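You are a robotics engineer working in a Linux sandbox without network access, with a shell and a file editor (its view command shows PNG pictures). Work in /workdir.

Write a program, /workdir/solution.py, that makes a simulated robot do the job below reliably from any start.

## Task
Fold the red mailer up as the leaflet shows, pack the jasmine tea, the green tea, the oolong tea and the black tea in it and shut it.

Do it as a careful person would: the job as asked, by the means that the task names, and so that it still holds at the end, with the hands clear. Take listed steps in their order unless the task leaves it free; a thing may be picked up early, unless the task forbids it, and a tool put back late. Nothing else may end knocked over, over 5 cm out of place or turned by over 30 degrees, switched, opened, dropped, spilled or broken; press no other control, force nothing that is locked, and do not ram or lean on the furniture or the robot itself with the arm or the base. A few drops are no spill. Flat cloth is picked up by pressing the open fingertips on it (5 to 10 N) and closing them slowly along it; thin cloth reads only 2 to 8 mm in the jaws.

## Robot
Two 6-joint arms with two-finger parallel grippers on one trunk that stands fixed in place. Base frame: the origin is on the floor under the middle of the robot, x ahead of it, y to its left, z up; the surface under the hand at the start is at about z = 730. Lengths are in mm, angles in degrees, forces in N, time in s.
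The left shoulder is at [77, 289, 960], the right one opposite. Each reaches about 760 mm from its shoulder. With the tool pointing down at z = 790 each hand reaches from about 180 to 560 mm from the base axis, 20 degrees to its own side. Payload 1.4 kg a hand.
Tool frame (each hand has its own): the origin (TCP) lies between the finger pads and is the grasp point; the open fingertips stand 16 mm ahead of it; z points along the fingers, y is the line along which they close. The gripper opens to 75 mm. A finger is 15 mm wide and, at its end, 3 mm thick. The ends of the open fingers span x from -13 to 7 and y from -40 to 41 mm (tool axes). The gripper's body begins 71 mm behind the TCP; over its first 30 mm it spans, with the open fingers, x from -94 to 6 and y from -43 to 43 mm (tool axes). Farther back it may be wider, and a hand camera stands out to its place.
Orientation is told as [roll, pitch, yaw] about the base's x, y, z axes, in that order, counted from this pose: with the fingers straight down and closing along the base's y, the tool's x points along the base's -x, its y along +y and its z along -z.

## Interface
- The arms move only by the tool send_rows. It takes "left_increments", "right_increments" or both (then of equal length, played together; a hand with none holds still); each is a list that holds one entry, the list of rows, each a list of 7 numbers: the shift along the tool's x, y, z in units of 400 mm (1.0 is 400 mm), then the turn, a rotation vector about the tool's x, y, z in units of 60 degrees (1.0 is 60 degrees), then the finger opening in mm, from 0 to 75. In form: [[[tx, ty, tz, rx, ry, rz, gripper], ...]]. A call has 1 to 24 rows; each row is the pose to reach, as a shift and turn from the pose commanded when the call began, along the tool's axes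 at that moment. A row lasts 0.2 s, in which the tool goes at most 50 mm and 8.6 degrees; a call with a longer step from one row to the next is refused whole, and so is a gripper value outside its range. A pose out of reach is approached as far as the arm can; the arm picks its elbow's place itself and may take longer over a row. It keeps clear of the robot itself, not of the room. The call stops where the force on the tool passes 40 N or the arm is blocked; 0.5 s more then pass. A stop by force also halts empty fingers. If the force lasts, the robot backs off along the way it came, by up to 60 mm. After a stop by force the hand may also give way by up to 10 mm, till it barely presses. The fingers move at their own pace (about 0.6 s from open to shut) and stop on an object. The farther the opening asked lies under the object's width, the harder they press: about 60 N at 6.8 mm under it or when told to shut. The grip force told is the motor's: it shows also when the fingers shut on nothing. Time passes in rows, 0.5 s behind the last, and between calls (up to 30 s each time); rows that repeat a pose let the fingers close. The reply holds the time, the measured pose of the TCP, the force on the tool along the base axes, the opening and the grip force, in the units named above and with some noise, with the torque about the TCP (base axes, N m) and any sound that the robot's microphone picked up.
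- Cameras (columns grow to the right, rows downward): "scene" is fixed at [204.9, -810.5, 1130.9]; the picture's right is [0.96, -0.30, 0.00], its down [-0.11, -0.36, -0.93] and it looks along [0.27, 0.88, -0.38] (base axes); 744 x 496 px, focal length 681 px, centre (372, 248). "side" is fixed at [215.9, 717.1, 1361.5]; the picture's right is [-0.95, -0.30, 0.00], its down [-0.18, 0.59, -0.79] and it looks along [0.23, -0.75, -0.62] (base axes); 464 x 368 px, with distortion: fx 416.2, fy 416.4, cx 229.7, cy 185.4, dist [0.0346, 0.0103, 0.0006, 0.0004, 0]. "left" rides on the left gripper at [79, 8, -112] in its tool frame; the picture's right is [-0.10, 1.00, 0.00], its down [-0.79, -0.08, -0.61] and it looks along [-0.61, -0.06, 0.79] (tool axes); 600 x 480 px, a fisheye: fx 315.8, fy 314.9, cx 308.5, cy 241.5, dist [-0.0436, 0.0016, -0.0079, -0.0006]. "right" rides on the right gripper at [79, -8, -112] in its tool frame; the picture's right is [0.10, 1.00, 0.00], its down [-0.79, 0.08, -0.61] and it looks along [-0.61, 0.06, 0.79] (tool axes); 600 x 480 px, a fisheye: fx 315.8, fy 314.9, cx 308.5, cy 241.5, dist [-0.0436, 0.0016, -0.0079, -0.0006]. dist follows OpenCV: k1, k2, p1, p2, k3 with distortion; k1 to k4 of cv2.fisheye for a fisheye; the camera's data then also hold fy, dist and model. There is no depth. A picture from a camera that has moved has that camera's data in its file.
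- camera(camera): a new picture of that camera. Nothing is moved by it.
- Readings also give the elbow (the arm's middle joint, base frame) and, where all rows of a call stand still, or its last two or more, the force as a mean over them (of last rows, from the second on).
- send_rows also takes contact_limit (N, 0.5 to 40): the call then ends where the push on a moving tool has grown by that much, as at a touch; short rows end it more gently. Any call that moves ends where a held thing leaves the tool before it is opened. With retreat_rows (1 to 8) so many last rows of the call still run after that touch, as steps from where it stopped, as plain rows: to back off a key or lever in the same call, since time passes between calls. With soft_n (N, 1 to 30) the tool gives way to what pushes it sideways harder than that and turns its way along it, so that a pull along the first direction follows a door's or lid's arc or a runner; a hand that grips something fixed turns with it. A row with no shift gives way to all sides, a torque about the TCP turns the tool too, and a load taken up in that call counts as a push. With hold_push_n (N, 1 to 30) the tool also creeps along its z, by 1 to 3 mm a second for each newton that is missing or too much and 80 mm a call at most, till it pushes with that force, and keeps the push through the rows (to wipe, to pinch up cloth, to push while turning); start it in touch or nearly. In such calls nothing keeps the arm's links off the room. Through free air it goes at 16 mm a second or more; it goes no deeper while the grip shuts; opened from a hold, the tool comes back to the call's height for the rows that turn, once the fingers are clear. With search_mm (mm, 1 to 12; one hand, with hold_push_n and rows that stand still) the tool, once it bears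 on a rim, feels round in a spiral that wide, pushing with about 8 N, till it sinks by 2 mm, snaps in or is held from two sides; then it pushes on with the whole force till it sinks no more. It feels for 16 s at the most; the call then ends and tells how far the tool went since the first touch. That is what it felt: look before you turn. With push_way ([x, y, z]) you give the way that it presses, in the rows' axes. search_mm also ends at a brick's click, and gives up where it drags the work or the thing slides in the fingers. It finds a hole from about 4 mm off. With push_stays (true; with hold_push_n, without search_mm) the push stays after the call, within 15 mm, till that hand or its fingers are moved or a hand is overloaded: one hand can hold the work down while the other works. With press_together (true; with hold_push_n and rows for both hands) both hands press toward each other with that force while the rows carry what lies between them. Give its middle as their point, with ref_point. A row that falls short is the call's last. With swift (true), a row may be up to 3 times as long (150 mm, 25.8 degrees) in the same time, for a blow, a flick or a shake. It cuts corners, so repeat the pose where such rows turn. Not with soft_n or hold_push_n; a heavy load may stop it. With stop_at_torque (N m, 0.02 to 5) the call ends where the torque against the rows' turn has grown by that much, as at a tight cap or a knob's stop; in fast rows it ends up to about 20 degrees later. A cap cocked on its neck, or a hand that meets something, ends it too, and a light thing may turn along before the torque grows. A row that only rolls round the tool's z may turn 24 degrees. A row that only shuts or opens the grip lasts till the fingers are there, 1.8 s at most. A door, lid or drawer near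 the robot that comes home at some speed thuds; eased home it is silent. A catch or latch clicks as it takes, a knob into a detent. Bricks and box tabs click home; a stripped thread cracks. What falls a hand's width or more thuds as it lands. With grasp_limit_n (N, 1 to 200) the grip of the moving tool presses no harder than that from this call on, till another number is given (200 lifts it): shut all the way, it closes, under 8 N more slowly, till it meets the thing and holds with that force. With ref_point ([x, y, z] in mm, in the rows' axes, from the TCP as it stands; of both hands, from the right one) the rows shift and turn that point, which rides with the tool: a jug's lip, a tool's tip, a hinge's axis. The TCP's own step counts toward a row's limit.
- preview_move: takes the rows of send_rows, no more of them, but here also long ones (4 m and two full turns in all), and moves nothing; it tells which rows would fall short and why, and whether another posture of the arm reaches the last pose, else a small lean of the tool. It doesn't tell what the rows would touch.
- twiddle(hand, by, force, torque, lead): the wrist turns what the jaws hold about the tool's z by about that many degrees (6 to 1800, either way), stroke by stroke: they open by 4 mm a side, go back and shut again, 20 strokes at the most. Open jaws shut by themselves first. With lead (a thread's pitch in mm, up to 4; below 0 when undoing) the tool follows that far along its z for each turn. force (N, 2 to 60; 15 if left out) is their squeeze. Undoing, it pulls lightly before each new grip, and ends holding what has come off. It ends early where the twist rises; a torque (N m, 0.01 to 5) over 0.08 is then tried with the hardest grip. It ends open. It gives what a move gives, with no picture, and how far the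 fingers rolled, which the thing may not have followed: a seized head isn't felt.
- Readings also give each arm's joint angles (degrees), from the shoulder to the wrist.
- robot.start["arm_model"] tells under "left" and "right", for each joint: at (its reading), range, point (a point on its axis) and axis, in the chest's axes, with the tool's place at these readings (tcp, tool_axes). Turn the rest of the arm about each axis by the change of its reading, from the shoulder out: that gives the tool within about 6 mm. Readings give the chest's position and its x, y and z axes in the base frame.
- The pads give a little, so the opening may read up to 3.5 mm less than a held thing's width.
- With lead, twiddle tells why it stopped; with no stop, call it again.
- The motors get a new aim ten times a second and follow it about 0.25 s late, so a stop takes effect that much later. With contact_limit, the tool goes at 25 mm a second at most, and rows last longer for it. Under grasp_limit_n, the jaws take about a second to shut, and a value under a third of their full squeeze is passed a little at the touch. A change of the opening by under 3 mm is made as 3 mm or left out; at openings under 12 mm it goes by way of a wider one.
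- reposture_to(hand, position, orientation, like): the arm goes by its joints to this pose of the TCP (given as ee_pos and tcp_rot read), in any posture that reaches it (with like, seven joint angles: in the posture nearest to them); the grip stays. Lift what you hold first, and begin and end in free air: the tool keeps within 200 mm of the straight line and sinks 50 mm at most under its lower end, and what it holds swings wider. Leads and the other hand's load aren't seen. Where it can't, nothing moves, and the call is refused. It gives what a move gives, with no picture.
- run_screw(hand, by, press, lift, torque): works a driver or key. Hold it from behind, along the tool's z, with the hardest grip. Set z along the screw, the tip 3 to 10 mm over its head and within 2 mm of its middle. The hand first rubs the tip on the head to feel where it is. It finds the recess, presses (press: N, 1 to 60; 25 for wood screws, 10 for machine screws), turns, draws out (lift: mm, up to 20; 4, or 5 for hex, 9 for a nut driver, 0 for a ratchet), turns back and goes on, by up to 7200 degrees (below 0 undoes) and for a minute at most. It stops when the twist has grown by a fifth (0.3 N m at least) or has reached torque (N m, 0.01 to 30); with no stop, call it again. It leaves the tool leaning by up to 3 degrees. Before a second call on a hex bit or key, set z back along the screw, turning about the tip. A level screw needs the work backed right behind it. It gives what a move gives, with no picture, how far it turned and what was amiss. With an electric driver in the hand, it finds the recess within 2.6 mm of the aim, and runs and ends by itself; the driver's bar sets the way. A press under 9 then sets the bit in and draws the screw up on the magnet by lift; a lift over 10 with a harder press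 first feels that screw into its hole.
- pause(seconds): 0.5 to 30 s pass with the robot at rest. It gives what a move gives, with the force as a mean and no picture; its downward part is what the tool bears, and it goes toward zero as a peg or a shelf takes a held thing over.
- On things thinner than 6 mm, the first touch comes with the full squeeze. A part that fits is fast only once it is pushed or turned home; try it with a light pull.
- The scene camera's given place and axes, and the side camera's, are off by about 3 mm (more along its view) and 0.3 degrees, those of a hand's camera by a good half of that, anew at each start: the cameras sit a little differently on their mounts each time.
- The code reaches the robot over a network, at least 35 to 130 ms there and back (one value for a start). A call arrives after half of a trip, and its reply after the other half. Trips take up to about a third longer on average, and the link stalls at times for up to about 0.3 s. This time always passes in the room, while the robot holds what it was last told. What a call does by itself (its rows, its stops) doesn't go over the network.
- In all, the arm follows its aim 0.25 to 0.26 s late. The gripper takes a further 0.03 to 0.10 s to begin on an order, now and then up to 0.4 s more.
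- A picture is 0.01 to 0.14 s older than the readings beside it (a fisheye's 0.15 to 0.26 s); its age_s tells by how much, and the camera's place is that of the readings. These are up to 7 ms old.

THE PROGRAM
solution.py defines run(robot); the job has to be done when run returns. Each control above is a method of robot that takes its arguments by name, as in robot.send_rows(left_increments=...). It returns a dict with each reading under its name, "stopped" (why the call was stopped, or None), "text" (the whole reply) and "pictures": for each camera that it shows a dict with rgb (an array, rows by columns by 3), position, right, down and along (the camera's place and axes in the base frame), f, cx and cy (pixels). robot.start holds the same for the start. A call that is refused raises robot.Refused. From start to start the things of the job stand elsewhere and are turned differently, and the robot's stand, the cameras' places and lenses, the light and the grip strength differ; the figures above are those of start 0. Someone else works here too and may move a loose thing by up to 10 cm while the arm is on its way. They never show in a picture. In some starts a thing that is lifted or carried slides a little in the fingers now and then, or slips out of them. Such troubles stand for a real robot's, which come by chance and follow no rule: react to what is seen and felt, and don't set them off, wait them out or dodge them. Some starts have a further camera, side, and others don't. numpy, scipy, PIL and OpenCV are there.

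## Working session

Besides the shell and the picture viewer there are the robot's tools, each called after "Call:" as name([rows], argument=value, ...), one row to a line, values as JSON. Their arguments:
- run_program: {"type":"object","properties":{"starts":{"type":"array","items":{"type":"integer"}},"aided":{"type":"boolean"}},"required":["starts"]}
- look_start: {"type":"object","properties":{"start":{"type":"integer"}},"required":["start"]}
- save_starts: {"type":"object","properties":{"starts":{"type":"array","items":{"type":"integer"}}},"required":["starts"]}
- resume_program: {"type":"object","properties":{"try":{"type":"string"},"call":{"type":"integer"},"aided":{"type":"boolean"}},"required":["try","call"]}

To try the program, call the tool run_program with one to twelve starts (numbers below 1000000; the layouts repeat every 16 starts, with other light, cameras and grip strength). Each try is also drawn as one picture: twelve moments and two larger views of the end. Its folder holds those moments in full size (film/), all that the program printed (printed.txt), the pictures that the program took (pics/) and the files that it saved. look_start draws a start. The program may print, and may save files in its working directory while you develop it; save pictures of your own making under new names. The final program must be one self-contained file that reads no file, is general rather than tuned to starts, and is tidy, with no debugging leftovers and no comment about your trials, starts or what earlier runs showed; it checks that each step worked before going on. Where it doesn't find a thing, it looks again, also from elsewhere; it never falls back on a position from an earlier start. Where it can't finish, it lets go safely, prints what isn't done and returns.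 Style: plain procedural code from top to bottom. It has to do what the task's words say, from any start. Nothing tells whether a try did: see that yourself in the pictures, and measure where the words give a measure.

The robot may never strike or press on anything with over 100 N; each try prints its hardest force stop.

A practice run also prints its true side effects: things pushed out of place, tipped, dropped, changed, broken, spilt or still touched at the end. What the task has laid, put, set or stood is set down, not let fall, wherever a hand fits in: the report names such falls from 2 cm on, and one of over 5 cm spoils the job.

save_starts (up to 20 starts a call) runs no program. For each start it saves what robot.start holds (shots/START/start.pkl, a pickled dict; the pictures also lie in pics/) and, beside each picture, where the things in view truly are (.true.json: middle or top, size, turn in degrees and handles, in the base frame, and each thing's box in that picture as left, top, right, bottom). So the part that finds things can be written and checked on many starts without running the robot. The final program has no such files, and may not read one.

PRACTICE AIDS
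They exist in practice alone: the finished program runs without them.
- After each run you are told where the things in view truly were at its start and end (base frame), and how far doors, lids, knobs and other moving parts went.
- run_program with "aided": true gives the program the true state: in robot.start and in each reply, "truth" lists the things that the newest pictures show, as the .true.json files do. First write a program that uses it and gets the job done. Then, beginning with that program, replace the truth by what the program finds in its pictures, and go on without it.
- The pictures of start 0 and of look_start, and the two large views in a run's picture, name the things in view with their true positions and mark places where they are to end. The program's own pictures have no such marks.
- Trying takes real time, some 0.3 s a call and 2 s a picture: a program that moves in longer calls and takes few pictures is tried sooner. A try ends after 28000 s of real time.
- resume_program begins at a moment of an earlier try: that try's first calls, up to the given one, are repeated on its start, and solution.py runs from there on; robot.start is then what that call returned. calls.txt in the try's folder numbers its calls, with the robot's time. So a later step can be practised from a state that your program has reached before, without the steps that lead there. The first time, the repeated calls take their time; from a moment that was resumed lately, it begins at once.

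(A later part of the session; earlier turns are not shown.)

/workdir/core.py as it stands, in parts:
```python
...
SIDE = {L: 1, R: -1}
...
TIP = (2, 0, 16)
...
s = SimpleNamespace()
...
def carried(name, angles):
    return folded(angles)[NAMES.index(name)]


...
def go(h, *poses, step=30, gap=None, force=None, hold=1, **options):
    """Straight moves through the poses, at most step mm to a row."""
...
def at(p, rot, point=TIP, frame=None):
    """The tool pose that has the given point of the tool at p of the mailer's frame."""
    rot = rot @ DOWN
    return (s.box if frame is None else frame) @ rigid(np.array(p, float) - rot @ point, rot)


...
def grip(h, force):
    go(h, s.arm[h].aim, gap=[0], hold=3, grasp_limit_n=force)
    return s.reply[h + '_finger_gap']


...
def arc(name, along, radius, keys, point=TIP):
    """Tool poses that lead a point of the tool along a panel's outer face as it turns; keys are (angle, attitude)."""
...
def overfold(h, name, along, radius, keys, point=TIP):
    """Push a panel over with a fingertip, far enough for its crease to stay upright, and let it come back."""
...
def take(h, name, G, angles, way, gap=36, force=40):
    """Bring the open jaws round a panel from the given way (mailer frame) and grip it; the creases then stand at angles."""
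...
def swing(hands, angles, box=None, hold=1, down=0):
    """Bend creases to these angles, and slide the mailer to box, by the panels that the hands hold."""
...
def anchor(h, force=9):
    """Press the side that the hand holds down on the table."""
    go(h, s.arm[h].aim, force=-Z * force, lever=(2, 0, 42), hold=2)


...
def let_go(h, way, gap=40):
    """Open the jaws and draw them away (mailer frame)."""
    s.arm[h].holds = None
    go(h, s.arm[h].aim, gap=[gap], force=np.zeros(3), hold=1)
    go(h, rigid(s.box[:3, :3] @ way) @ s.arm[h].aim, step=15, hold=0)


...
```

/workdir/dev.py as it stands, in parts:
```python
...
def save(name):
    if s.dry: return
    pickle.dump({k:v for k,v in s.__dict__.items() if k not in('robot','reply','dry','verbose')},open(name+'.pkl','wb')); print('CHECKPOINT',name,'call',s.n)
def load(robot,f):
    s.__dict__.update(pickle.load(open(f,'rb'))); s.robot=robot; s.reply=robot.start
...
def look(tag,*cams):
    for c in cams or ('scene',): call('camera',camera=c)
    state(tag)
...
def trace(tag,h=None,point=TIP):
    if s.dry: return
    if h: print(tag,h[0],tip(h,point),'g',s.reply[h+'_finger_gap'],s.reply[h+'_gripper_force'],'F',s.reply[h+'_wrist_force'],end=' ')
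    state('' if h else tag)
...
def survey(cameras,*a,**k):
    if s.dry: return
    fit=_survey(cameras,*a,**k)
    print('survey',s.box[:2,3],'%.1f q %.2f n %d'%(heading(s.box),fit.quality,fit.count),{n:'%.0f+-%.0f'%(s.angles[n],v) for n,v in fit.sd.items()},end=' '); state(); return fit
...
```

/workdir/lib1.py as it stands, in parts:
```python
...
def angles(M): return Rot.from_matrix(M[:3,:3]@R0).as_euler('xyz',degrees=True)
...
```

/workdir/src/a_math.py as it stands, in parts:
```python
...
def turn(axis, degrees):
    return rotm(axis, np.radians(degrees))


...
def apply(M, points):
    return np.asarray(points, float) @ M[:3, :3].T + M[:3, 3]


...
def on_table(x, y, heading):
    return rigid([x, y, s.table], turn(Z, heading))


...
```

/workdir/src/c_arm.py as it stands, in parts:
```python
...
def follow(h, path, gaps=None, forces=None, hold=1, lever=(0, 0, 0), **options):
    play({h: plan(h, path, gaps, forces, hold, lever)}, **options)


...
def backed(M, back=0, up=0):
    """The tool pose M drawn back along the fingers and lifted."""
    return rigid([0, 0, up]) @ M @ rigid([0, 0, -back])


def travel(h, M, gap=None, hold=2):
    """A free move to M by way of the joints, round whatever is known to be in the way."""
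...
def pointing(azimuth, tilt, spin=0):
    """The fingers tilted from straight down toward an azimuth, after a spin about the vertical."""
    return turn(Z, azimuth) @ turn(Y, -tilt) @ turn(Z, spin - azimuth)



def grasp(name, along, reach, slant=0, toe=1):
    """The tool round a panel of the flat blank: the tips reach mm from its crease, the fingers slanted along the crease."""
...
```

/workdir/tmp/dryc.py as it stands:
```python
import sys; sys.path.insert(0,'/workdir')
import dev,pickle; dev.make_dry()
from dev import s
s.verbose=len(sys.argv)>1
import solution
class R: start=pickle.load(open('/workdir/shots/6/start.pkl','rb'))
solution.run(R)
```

```bash
cd /workdir; cat > solution.py <<'E'
import sys; sys.path.insert(0,'/workdir')
from dev import *
def ear(h,name,along,table,radius=36):
    keys=[(a,pointing(*k)) for a,k in table]
    first=arc(name,along,radius,keys)[0][0]
    outside=arc(name,along,radius+24,keys)[0][0]
    travel(h,backed(outside,10,10),0)
    go(h,outside,first,step=12)
    overfold(h,name,along,radius,keys)
    go(h,backed(s.arm[h].aim,55,10),force=np.zeros(3),hold=0)
def rollpose(side,outer,psi,tilt,gap,u=-14,pitch=30,r=35):
    g=SIDE[side]
    C=carried(side+' inner',{side+' outer':outer,side+' top':max(0,psi-90),side+' inner':min(psi,90)})
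    return at(apply(C,[u,g*(156.3+r),-1]),turn(X,-g*tilt)@turn(Y,-pitch),(2,-g*gap/2,16))
@guarded
def run(robot):
    load(robot,'/workdir/runs/056_start6/c8.pkl'); s.angles['front']=73; s.arm[R].holds=None
    A=pointing(0,30,90); B=pointing(0,10,90)
    poses,forces=arc('front',-30,50,[(62,A),(100,A),(143,B)])
    travel(R,backed(poses[0],15,15),0); go(R,poses[0],step=10)
    follow(R,poses,forces=forces,lever=TIP,hold=0); trace('a',R)
    go(R,arc('front',-30,50,[(140,B),(158,B)])[0][-1],force=s.box[:3,:3]@[.3,0,-.95]*26,step=4,lever=TIP,hold=3); trace('b',R)
    go(R,s.arm[R].aim,lever=TIP,hold=8); trace('c',R)
    go(R,poses[-1],force=forces[-1],lever=TIP,step=5,hold=0)
    follow(R,poses[::-1][:-2],forces=np.zeros(3),hold=0); go(R,backed(s.arm[R].aim,30,20))
    s.angles.update({'front':88,'left front ear':-28,'right front ear':-28})
    survey(('scene',R),bent={'front':6,'left front ear':10,'right front ear':10,'back':3})
    save('c9')
    ear(R,'right front ear',-85,[(s.angles['right front ear']-18,(-20,25,90)),(20,(70,35,95)),(90,(100,50,80)),(168,(130,40,80)),(110,(100,45,80))],35)
    s.angles['front']-=14
    survey(('scene',R),bent={'right front ear':10,'front':8})
    ear(R,'right back ear',87,[(-18,(150,45,-90)),(30,(90,45,-30)),(90,(45,40,-35)),(168,(10,50,-20)),(110,(45,42,-30))])
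    s.angles['back']-=15
    survey(('scene',R),bent={'right back ear':10,'back':6})
    swing([L],{},on_table(405,-25,15)); anchor(L); survey(('scene',R))
    save('c10')
    take(R,'right inner',grasp('right inner',-10,30,25),{},(-17,-19,31),30)
    for o,i in ((30,50),(60,40),(95,35),(50,50)): swing([R],{'right outer':o,'right inner':i},hold=0)
    let_go(R,(-17,-5,45),30)
    s.angles.update({'right outer':42,'right inner':60})
    first=rollpose(R,38,45,45,56)
    travel(R,backed(first,20,0),56)
    survey(('scene',R),bent={'right outer':8,'right inner':8,'front':4,'back':4})
    go(R,first,rollpose(R,65,55,45,56),rollpose(R,90,65,45,52),step=10,gap=52,hold=0)
    go(R,rollpose(R,90,90,31,46),rollpose(R,90,112,17,39),step=8,gap=39,force=-3*Z); trace('half',R)
    s.angles.update({'right outer':90,'right inner':105,'right top':7,'right front ear':91,'right back ear':91})
    let_go(L,(-15,20,35),30)
    survey(('scene',L),bent={'front':4,'back':4,'left front ear':8})
    save('c11')
E
python tmp/dryc.py
```

```text
    run:29 ear:7 right marg 38 [ 65.  36. 108.  45. 115.  -2.] {'stand': 1}
    run:29 ear:8 right marg 44 [ 62.  41. 104.  43. 115.  -5.] {'stand': 3}
    run:47 run:44 right marg 42 [ 10.  30. 129. -14.  50.  22.] {'mailer': -8}
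    run:47 run:45 right marg 46 [ 24.  25. 127.  -3.  81.  16.] {'mailer': -9}
    run:47 let_go:923 left marg 16 [ 12.  12. 159. -30.  73.  40.] {'stand': 7}
```

Call:
resume_program(try="056_start6", call=172, aided=true)

```text
start 6: the program ran to its end; ended at 361 s after 50 calls; force stops 0; side effects: present right inner is still touched; picture: runs/063_start6/film.png
truly, at the start (base frame, mm): red mailer middle [377.0, -31.0, 731.0], turned -88.0 degrees; jasmine tea middle [469.0, 258.0, 740.0], turned -90.0 degrees; red mailer inside top [381.0, -31.0, 732.0], turned -88.0 degrees; green tea middle [577.0, -320.0, 740.0], turned -141.0 degrees; oolong tea middle [625.0, 261.0, 740.0], turned 128.0 degrees; black tea middle [279.0, -320.0, 740.0], turned -158.0 degrees; red mailer right outer wall middle [381.0, -153.0, 731.0], turned to -0.0 degrees (shut 90.0, open 0.0); red mailer right wall top middle [382.0, -185.0, 731.0], turned to 0.0 degrees (shut 90.0, open 0.0); red mailer right front ear middle [296.0, -148.0, 731.0], turned to -0.0 degrees (shut 90.0, open 0.0); red mailer right inner wall middle [383.0, -216.0, 731.0], turned to 0.0 degrees (shut 90.0, open 0.0); red mailer left front ear middle [289.0, 80.0, 731.0], turned to -0.0 degrees (shut 90.0, open 0.0); red mailer right back ear middle [464.0, -142.0, 731.0], turned to 0.0 degrees (shut 90.0, open 0.0); red mailer front wall middle [291.0, -34.0, 731.0], turned to 0.0 degrees (shut 90.0, open 0.0); red mailer left outer wall middle [373.0, 90.0, 731.0], turned to -0.0 degrees (shut 90.0, open 0.0); red mailer left wall top middle [371.0, 122.0, 731.0], turned to 0.0 degrees (shut 90.0, open 0.0); red mailer back wall middle [462.0, -28.0, 731.0], turned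 to -0.0 degrees (shut 90.0, open 0.0)
truly, at the end (base frame, mm): red mailer middle [403.0, -25.0, 731.0], turned -75.0 degrees; jasmine tea middle [469.0, 258.0, 740.0], turned -90.0 degrees; red mailer inside top [407.0, -24.0, 733.0], turned -75.0 degrees; green tea middle [577.0, -320.0, 740.0], turned -141.0 degrees; oolong tea middle [625.0, 261.0, 740.0], turned 128.0 degrees; black tea middle [279.0, -320.0, 740.0], turned -158.0 degrees; red mailer right wall top middle [423.0, -100.0, 791.0], turned to 4.5 degrees (shut 90.0, open 0.0); red mailer right inner wall middle [415.0, -71.0, 793.0], turned to 73.3 degrees (shut 90.0, open 0.0); red mailer right front ear middle [376.0, -105.0, 762.0], turned to 137.1 degrees (shut 90.0, open 0.0); red mailer right outer wall middle [425.0, -107.0, 760.0], turned to 103.3 degrees (shut 90.0, open 0.0); red mailer left inner wall middle [358.0, 145.0, 753.0], turned to 49.0 degrees (shut 90.0, open 0.0); red mailer right back ear middle [475.0, -88.0, 767.0], turned to 113.1 degrees (shut 90.0, open 0.0); red mailer left wall top middle [363.0, 124.0, 732.0], turned to -1.3 degrees (shut 90.0, open 0.0); red mailer front wall middle [342.0, -41.0, 759.0], turned to 76.1 degrees (shut 90.0, open 0.0); red mailer left outer wall middle [372.0, 93.0, 732.0], turned to 0.1 degrees (shut 90.0, open 0.0); red mailer left front ear middle [305.0, 65.0, 756.0], turned to -21.8 degrees (shut 90.0, open 0.0)
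truly, parts that move: red mailer right outer wall turns from 90 (shut) to 0 (open) degrees: -0 at the start, -0 to 103.9 on the way, 103.3 at the end; red mailer right wall top turns from 90 (shut) to 0 (open) degrees: 0 at the start, 0 to 6.7 on the way, 4.5 at the end; red mailer right front ear turns from 90 (shut) to 0 (open) degrees: -0 at the start, -46.6 to 167.4 on the way, 137.1 at the end; red mailer right inner wall turns from 90 (shut) to 0 (open) degrees: 0 at the start, 0 to 80.8 on the way, 73.3 at the end; red mailer left front ear turns from 90 (shut) to 0 (open) degrees: -0 at the start, -46.6 to -0 on the way, -21.8 at the end; red mailer right back ear turns from 90 (shut) to 0 (open) degrees: 0 at the start, -1.3 to 153.5 on the way, 113.1 at the end; red mailer front wall turns from 90 (shut) to 0 (open) degrees: 0 at the start, 0 to 157.3 on the way, 76.1 at the end; red mailer left outer wall turns from 90 (shut) to 0 (open) degrees: -0 at the start, -0.9 to 2.8 on the way, 0.1 at the end
ront': '90+-0', 'left front ear': '-28+-10', 'right front ear': '-26+-1', 'back': '64+-0'}  T 397 12 -21  rfe=-25 ri~58 lfe=-25 rbe~-1 front=89 lt=-1 back=66 rw~15 lid~1 li=52
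CHECKPOINT c9 call 182
over r [-52.9 -55.1  30.3] g 0.0 42.3 F [-4.8, -2.9, 2.1]  T 398 12 -21  rfe=167 ri=58 lfe=-25 rbe~-1 front=76 lt=-1 back~66 rw~15 lid~1 li=53
survey [399.6   9. ] -20.5 q 0.88 n 356 {'right front ear': '93+-9', 'front': '77+-0'}  T 398 12 -21  rfe=89 ri=58 lfe=-25 rbe=-1 front~76 lt=-1 back~66 rw=15 lid~1 li=53
over r [ 61.2 -53.4  33. ] g 0.0 41.7 F [-3.3, -3.9, 2.8]  T 398 12 -21  rfe=89 ri~58 lfe=-25 rbe=154 front~76 back=52 rw=15 li=53
survey [399.5  11.6] -20.6 q 0.94 n 359 {'right back ear': '81+-0', 'back': '48+-0'}  T 398 12 -21  rfe=89 ri=58 lfe=-25 rbe=80 front~76 back~52 rw~15 li=53
swung l [  1.2 170.7  24.8] g 1.7 35.2 F [2.8, 0.2, -2.4]  T 402 -27 14  rfe=89 ri=58 lfe=-23 rbe=80 front=77 back~52 rw~15 li=52
survey [405.6 -25.3] 14.7 q 0.91 n 278 {}  T 403 -26 14  rfe=89 ri=58 lfe=-23 rbe=80 front=77 back~52 rw~15 li=52
CHECKPOINT c10 call 203
take r [ -11.7 -170.2   26.3] g 30.0 0.1 F [-5.7, -1.0, 2.7]  T 403 -25 14  rfe=89 ri=58 lfe=-23 rbe=80 front~77 back~52 rw~15 li=52
took r [ -10.5 -170.8   27.5] g 1.7 34.0 F [1.1, -1.3, -0.6]  T 403 -25 14  rt=1 rfe=89 ri=59 lfe=-23 rbe=80 front~77 back~52 rw~15 li=52
swung r [ -10.8 -152.    62.5] g 1.7 34.6 F [1.5, -1.1, -3.6]  T 403 -25 14 5 ro=7 rt=3 rfe=89 ri=77 lfe=-23 rbe=80 front~77 lo=1 back~52 rw=15 li=55
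swung r [ -11.3 -130.7   88.7] g 1.7 34.3 F [-1.7, -6.8, 0.2]  T 402 -24 14 8 ro=22 rt=4 rfe=89 ri=81 lfe=-23 rbe=80 front~77 lo=3 back~52 rw=15 li=57
swung r [-10.9 -66.   82.3] g 1.7 34.5 F [-2.1, -8.6, 0.6]  T 403 -25 15  ro=91 rfe=95 ri=49 lfe=-23 rbe=92 front=78 back~52 rw~15 li=52
swung r [ -10.2 -123.7   78.7] g 1.7 34.8 F [4.6, 4.3, -2.0]  T 403 -25 15 1 ro=48 rfe=89 ri=61 lfe=-23 rbe=80 front=78 lt=-1 back~52 rw~15 li=52
survey [405.2 -24.8] 15.0 q 0.89 n 316 {'right outer': '43+-0', 'right inner': '50+-1', 'front': '78+-1', 'back': '49+-0'}  T 403 -25 15  ro=43 rfe=89 ri=60 lfe=-23 rbe=80 front~78 lt=-1 back~52 rw~15 li=52
half r [-11.2 -63.9  59.7] g 39.2 0.7 F [-2.1, -0.2, 4.0]  T 403 -25 15  ro=104 rt=7 rfe=142 ri=67 lfe=-23 rbe=113 front=78 lt=-1 back~52 rw~15 li=52
survey [405.7 -23.7] 14.8 q 0.80 n 311 {'front': '75+-1', 'back': '53+-0', 'left front ear': '-22+-1'}  T 403 -25 15  ro=103 rt=4 rfe=137 ri=73 lfe=-22 rbe=113 front=76 lt=-1 back~52 rw~15 li=49
CHECKPOINT c11 call 222
```

```bash
cd /workdir; head -4 runs/063_start6/printed.txt | cut -c1-160
cat > solution.py <<'E'
import sys; sys.path.insert(0,'/workdir')
from dev import *
def ear(h,name,along,table,radius=36):
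    keys=[(a,pointing(*k)) for a,k in table]
    first=arc(name,along,radius,keys)[0][0]
    outside=arc(name,along,radius+24,keys)[0][0]
    travel(h,backed(outside,10,10),0)
    go(h,outside,first,step=12)
    overfold(h,name,along,radius,keys)
    go(h,backed(s.arm[h].aim,55,10),force=np.zeros(3),hold=0)
def rollpose(side,outer,psi,tilt,gap,u=-14,pitch=30,r=35):
    g=SIDE[side]
    C=carried(side+' inner',{side+' outer':outer,side+' top':max(0,psi-90),side+' inner':min(psi,90)})
    return at(apply(C,[u,g*(156.3+r),-1]),turn(X,-g*tilt)@turn(Y,-pitch),(2,-g*gap/2,16))
@guarded
def run(robot):
    load(robot,'/workdir/runs/063_start6/c10.pkl'); s.angles['back']=51; s.angles['left front ear']=-24
    take(R,'right inner',grasp('right inner',-10,30,25),{},(-17,-19,31),30); anchor(R)
    let_go(L,(-5,25,35),30)
    ear(L,'left back ear',90,[(-20,(-100,30,70)),(30,(-75,40,40)),(90,(-60,40,20)),(172,(-40,40,10)),(110,(-55,40,15))])
    survey(('scene',L),bent={'left back ear':10,'back':6,'left front ear':6})
    ear(L,'left front ear',-85,[(s.angles['left front ear']-18,(-10,15,-85)),(20,(-45,45,-105)),(90,(-100,40,-95)),(168,(-110,40,-95)),(110,(-100,40,-95))],35)
    A=pointing(0,30,-90); keys=[(62,A),(95,A),(78,A)]
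    first=arc('front',40,45,keys)[0][0]
    travel(L,backed(first,15,15),0); go(L,first,step=10)
    overfold(L,'front',40,45,keys); s.angles['front']=89
    go(L,backed(s.arm[L].aim,30,40),force=np.zeros(3))
    travel(L,at([0,110,110],turn(Y,-15)),36)
    survey(('scene',L),bent={'left back ear':5,'back':6,'left front ear':6,'front':4})
    save('c11')
    G=grasp('left back ear',90,32,-40)
    way=-(carried('left back ear',s.angles)@G)[:3,2]*40
    take(L,'left back ear',G,{},way,30)
    swing([L],{'back':75,'left back ear':88})
    go(L,s.arm[L].aim,force=-6*Z,lever=(0,-50,16)); look('held',L,'scene')
    for o,i in ((30,50),(60,40),(92,35),(50,50)): swing([R],{'right outer':o,'right inner':i},hold=0)
    let_go(R,(-17,-5,45),30)
    s.angles.update({'right outer':42,'right inner':60})
    first=rollpose(R,38,45,45,56)
    travel(R,backed(first,20,0),56)
    swing([L],{'back':92},down=5)
    survey(('scene',R),bent={'right outer':8,'right inner':8,'front':4,'back':4})
    save('c12')
E
python tmp/dryc.py
```

```text
a r [-17.6 -32.4  32.1] g 0.0 42.2 F [-6.7, -5.1, 3.9]  T 397 12 -21  rfe=-2 ri~58 lfe=-2 rbe=-1 front=138 lt=-1 back=66 rw~15 lid~1 li=52
b r [-11.3 -31.8  21.1] g 0.0 41.7 F [-9.7, 0.0, 26.8]  T 397 12 -21  rfe=-20 ri~58 lfe=-20 rbe=-1 front=149 lt=-1 back=66 rw~15 lid~1 li=52
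c r [ -8.7 -31.4  15.8] g 0.0 41.8 F [-5.7, 2.9, 22.4]  T 397 12 -21  rfe=-47 ri~58 lfe=-47 rbe=-1 front=157 lt=-1 back=66 rw~15 lid~1 li=52
survey [400.3  12.8] -20.6 q 0.98 n 265 {'front': '90+-0', 'left front ear': '-28+-10', 'right front ear': '-26+-1', 'back': '64+-0'}  T 397 12 -21  rfe=-25 ri~
    run:20 ear:8 left marg 25 [  9.  49. 101.  26.  62.  92.] {'jasmine tea': -4}
    ear:9 overfold:856 left marg 25 [ 30.  36. 119. -13.  94.  51.] {'jasmine tea': 1}
held
ERR the hands would meet [('run', 36), ('swing', 897), ('play', 433)]
end
```

Call:
resume_program(try="063_start6", call=203, aided=true)

```text
start 6: the program ran to its end; ended at 401 s after 42 calls; force stops 0; side effects: present right inner is still touched; picture: runs/064_start6/film.png
truly, at the start (base frame, mm): red mailer middle [377.0, -31.0, 731.0], turned -88.0 degrees; jasmine tea middle [469.0, 258.0, 740.0], turned -90.0 degrees; red mailer inside top [381.0, -31.0, 732.0], turned -88.0 degrees; green tea middle [577.0, -320.0, 740.0], turned -141.0 degrees; oolong tea middle [625.0, 261.0, 740.0], turned 128.0 degrees; black tea middle [279.0, -320.0, 740.0], turned -158.0 degrees; red mailer right outer wall middle [381.0, -153.0, 731.0], turned to -0.0 degrees (shut 90.0, open 0.0); red mailer right wall top middle [382.0, -185.0, 731.0], turned to 0.0 degrees (shut 90.0, open 0.0); red mailer right front ear middle [296.0, -148.0, 731.0], turned to -0.0 degrees (shut 90.0, open 0.0); red mailer right inner wall middle [383.0, -216.0, 731.0], turned to 0.0 degrees (shut 90.0, open 0.0); red mailer left front ear middle [289.0, 80.0, 731.0], turned to -0.0 degrees (shut 90.0, open 0.0); red mailer right back ear middle [464.0, -142.0, 731.0], turned to 0.0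 degrees (shut 90.0, open 0.0); red mailer front wall middle [291.0, -34.0, 731.0], turned to 0.0 degrees (shut 90.0, open 0.0); red mailer left outer wall middle [373.0, 90.0, 731.0], turned to -0.0 degrees (shut 90.0, open 0.0); red mailer left wall top middle [371.0, 122.0, 731.0], turned to 0.0 degrees (shut 90.0, open 0.0); red mailer back wall middle [462.0, -28.0, 731.0], turned to -0.0 degrees (shut 90.0, open 0.0)
truly, at the end (base frame, mm): red mailer middle [401.0, -1.0, 755.0], turned -77.0 degrees; jasmine tea middle [469.0, 258.0, 740.0], turned -90.0 degrees; red mailer inside top [404.0, 0.0, 757.0], turned -77.0 degrees; green tea middle [577.0, -320.0, 740.0], turned -141.0 degrees; oolong tea middle [625.0, 261.0, 740.0], turned 128.0 degrees; black tea middle [279.0, -320.0, 740.0], turned -158.0 degrees; red mailer right inner wall middle [432.0, -141.0, 815.0], turned to 90.4 degrees (shut 90.0, open 0.0); red mailer right wall top middle [434.0, -147.0, 787.0], turned to 4.3 degrees (shut 90.0, open 0.0); red mailer left back ear middle [426.0, 117.0, 772.0], turned to 50.5 degrees (shut 90.0, open 0.0); red mailer right outer wall middle [427.0, -117.0, 778.0], turned to 5.0 degrees (shut 90.0, open 0.0); red mailer left front ear middle [348.0, 84.0, 768.0], turned to 86.6 degrees (shut 90.0, open 0.0); red mailer right front ear middle [388.0, -90.0, 798.0], turned to 88.7 degrees (shut 90.0, open 0.0); red mailer left outer wall middle [374.0, 116.0, 736.0], turned to 2.3 degrees (shut 90.0, open 0.0); red mailer back wall middle [467.0, 19.0, 782.0], turned to 62.8 degrees (shut 90.0, open 0.0); red mailer right back ear middle [465.0, -74.0, 807.0], turned to 79.5 degrees (shut 90.0, open 0.0); red mailer left wall top middle [366.0,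 147.0, 732.0], turned to -1.2 degrees (shut 90.0, open 0.0)
truly, parts that move: red mailer right outer wall turns from 90 (shut) to 0 (open) degrees: -0 at the start, -0 to 6.4 on the way, 5 at the end; red mailer right wall top turns from 90 (shut) to 0 (open) degrees: 0 at the start, -0.5 to 4.3 on the way, 4.3 at the end; red mailer right front ear turns from 90 (shut) to 0 (open) degrees: -0 at the start, -46.6 to 167.4 on the way, 88.7 at the end; red mailer right inner wall turns from 90 (shut) to 0 (open) degrees: 0 at the start, 0 to 90.4 on the way, 90.4 at the end; red mailer left front ear turns from 90 (shut) to 0 (open) degrees: -0 at the start, -46.6 to 166.3 on the way, 86.6 at the end; red mailer right back ear turns from 90 (shut) to 0 (open) degrees: 0 at the start, -1.3 to 153.5 on the way, 79.5 at the end; red mailer front wall turns from 90 (shut) to 0 (open) degrees: 0 at the start, 0 to 157.3 on the way, 89.5 at the end; red mailer left outer wall turns from 90 (shut) to 0 (open) degrees: -0 at the start, -1 to 2.3 on the way, 2.3 at the end
take r [ -11.7 -170.8   26.1] g 30.0 0.0 F [-5.6, -0.4, 2.4]  T 403 -25 14  rfe=89 ri=58 lfe=-23 rbe=80 front~77 back~52 rw~15 li=52
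took r [ -10.2 -170.5   27.5] g 1.7 34.5 F [-0.4, -1.3, -0.3]  T 403 -25 14  rt=1 rfe=89 ri=59 lfe=-23 rbe=80 front~77 back~52 rw~15 li=52
over l [81.6 74.1 25.7] g 0.0 17.8 F [-4.9, 7.7, 4.8]  T 416 -32 11 6 ro=6 rfe=89 ri=62 lfe~-23 rbe=80 front~77 lt=-1 back=65 rw~15 li=49 lbe=82 lw=1
survey [410.8 -29. ] 12.3 q 0.85 n 317 {'left back ear': '93+-10', 'back': '60+-0', 'left front ear': '-22+-1'}  T 410 -31 12  rfe=89 ri=62 lfe~-22 rbe=80 front~77 lt=-1 back~65 rw~15 li=49 lbe=52 lw=1
over l [-55.5  55.8  32. ] g 0.0 17.8 F [-1.7, 2.6, 1.9]  T 410 -31 12  rfe=89 ri=62 lfe=166 rbe=80 front=68 lt=-1 back~65 rw~15 li~49 lbe=52 lw~1
over l [-53.8  41.   44.7] g 0.0 17.8 F [-5.0, 5.8, 1.7]  T 410 -31 12  rfe=89 ri=62 lfe=87 rbe=80 front=92 lt=-1 back~65 rw~15 li~49 lbe=52 lw~1
survey [413.7 -31.9] 12.7 q 0.90 n 524 {'left back ear': '88+-1', 'back': '60+-0', 'left front ear': '88+-1', 'front': '90+-0'}  T 410 -31 12  rfe=89 ri=62 lfe=87 rbe=80 front~90 lt~-1 back~65 rw~15 li=49 lbe=52 lw=1
CHECKPOINT c11 call 232
take l [45.6 89.  46.3] g 29.7 0.0 F [-5.1, 2.4, 0.9]  T 410 -31 12  rfe=89 ri=62 lfe=87 rbe~80 front~90 lt=-1 back=63 rw~15 li~49 lbe=50 lw=1
took l [43.9 90.3 46.3] g 0.0 17.5 F [-3.1, 1.5, 0.3]  T 410 -31 12  rfe=89 ri=62 lfe=87 rbe~80 front~90 lt=-1 back~63 rw~15 li=49 lbe=50 lw=1
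swung l [32.2 89.6 42.1] g 0.0 17.8 F [6.2, -4.3, -2.1]  T 410 -31 12  rfe=89 ri=62 lfe=87 rbe~80 front~90 lt=-1 back~63 rw~15 li=49 lbe=50 lw=1
held T 410 -31 12  rfe=89 ri=62 lfe=87 rbe=80 front~90 lt=-1 back~63 rw~15 li=49 lbe=50 lw=1
swung r [ -12.3 -140.2   61.4] g 1.7 34.1 F [-0.7, 0.3, -3.8]  T 403 -16 13 5 ro=4 rt=3 rfe=89 ri=77 lfe=87 rbe=80 front~90 lo=2 lt=-1 back=63 rw~15 li=49 lbe=50 lw~1
swung r [ -11.5 -109.1   82.6] g 1.7 34.3 F [-4.6, -5.0, 0.5]  T 401 2 13 10 ro=5 rt=4 rfe=89 ri=90 lfe=87 rbe=80 front=90 lo=2 lt=-1 back=63 rw~15 li~49 lbe=50 lw~1
ERR the hands would meet [('run', 36), ('swing', 897), ('play', 433)]
end T 401 -1 13 10 ro=5 rt=4 rfe=89 ri=90 lfe=87 rbe=80 front~90 lo=2 lt=-1 back=63 rw~15 li~49 lbe=50 lw~1
```

```bash
cd /workdir && cat solution.py && wc -l src/*.py dev.py
```

```text
import sys; sys.path.insert(0,'/workdir')
from dev import *
def ear(h,name,along,table,radius=36):
    keys=[(a,pointing(*k)) for a,k in table]
    first=arc(name,along,radius,keys)[0][0]
    outside=arc(name,along,radius+24,keys)[0][0]
    travel(h,backed(outside,10,10),0)
    go(h,outside,first,step=12)
    overfold(h,name,along,radius,keys)
    go(h,backed(s.arm[h].aim,55,10),force=np.zeros(3),hold=0)
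def rollpose(side,outer,psi,tilt,gap,u=-14,pitch=30,r=35):
    g=SIDE[side]
    C=carried(side+' inner',{side+' outer':outer,side+' top':max(0,psi-90),side+' inner':min(psi,90)})
    return at(apply(C,[u,g*(156.3+r),-1]),turn(X,-g*tilt)@turn(Y,-pitch),(2,-g*gap/2,16))
@guarded
def run(robot):
    load(robot,'/workdir/runs/063_start6/c10.pkl'); s.angles['back']=51; s.angles['left front ear']=-24
    take(R,'right inner',grasp('right inner',-10,30,25),{},(-17,-19,31),30); anchor(R)
    let_go(L,(-5,25,35),30)
    ear(L,'left back ear',90,[(-20,(-100,30,70)),(30,(-75,40,40)),(90,(-60,40,20)),(172,(-40,40,10)),(110,(-55,40,15))])
    survey(('scene',L),bent={'left back ear':10,'back':6,'left front ear':6})
    ear(L,'left front ear',-85,[(s.angles['left front ear']-18,(-10,15,-85)),(20,(-45,45,-105)),(90,(-100,40,-95)),(168,(-110,40,-95)),(110,(-100,40,-95))],35)
    A=pointing(0,30,-90); keys=[(62,A),(95,A),(78,A)]
    first=arc('front',40,45,keys)[0][0]
    travel(L,backed(first,15,15),0); go(L,first,step=10)
    overfold(L,'front',40,45,keys); s.angles['front']=89
    go(L,backed(s.arm[L].aim,30,40),force=np.zeros(3))
    travel(L,at([0,110,110],turn(Y,-15)),36)
    survey(('scene',L),bent={'left back ear':5,'back':6,'left front ear':6,'front':4})
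    save('c11')
    G=grasp('left back ear',90,32,-40)
    way=-(carried('left back ear',s.angles)@G)[:3,2]*40
    take(L,'left back ear',G,{},way,30)
    swing([L],{'back':75,'left back ear':88})
    go(L,s.arm[L].aim,force=-6*Z,lever=(0,-50,16)); look('held',L,'scene')
    for o,i in ((30,50),(60,40),(92,35),(50,50)): swing([R],{'right outer':o,'right inner':i},hold=0)
    let_go(R,(-17,-5,45),30)
    s.angles.update({'right outer':42,'right inner':60})
    first=rollpose(R,38,45,45,56)
    travel(R,backed(first,20,0),56)
    swing([L],{'back':92},down=5)
    survey(('scene',R),bent={'right outer':8,'right inner':8,'front':4,'back':4})
    save('c12')
   91 src/a_math.py
   87 src/b_model.py
  354 src/c_arm.py
  231 src/d_see.py
  185 src/e_job.py
   79 dev.py
 1027 total
```

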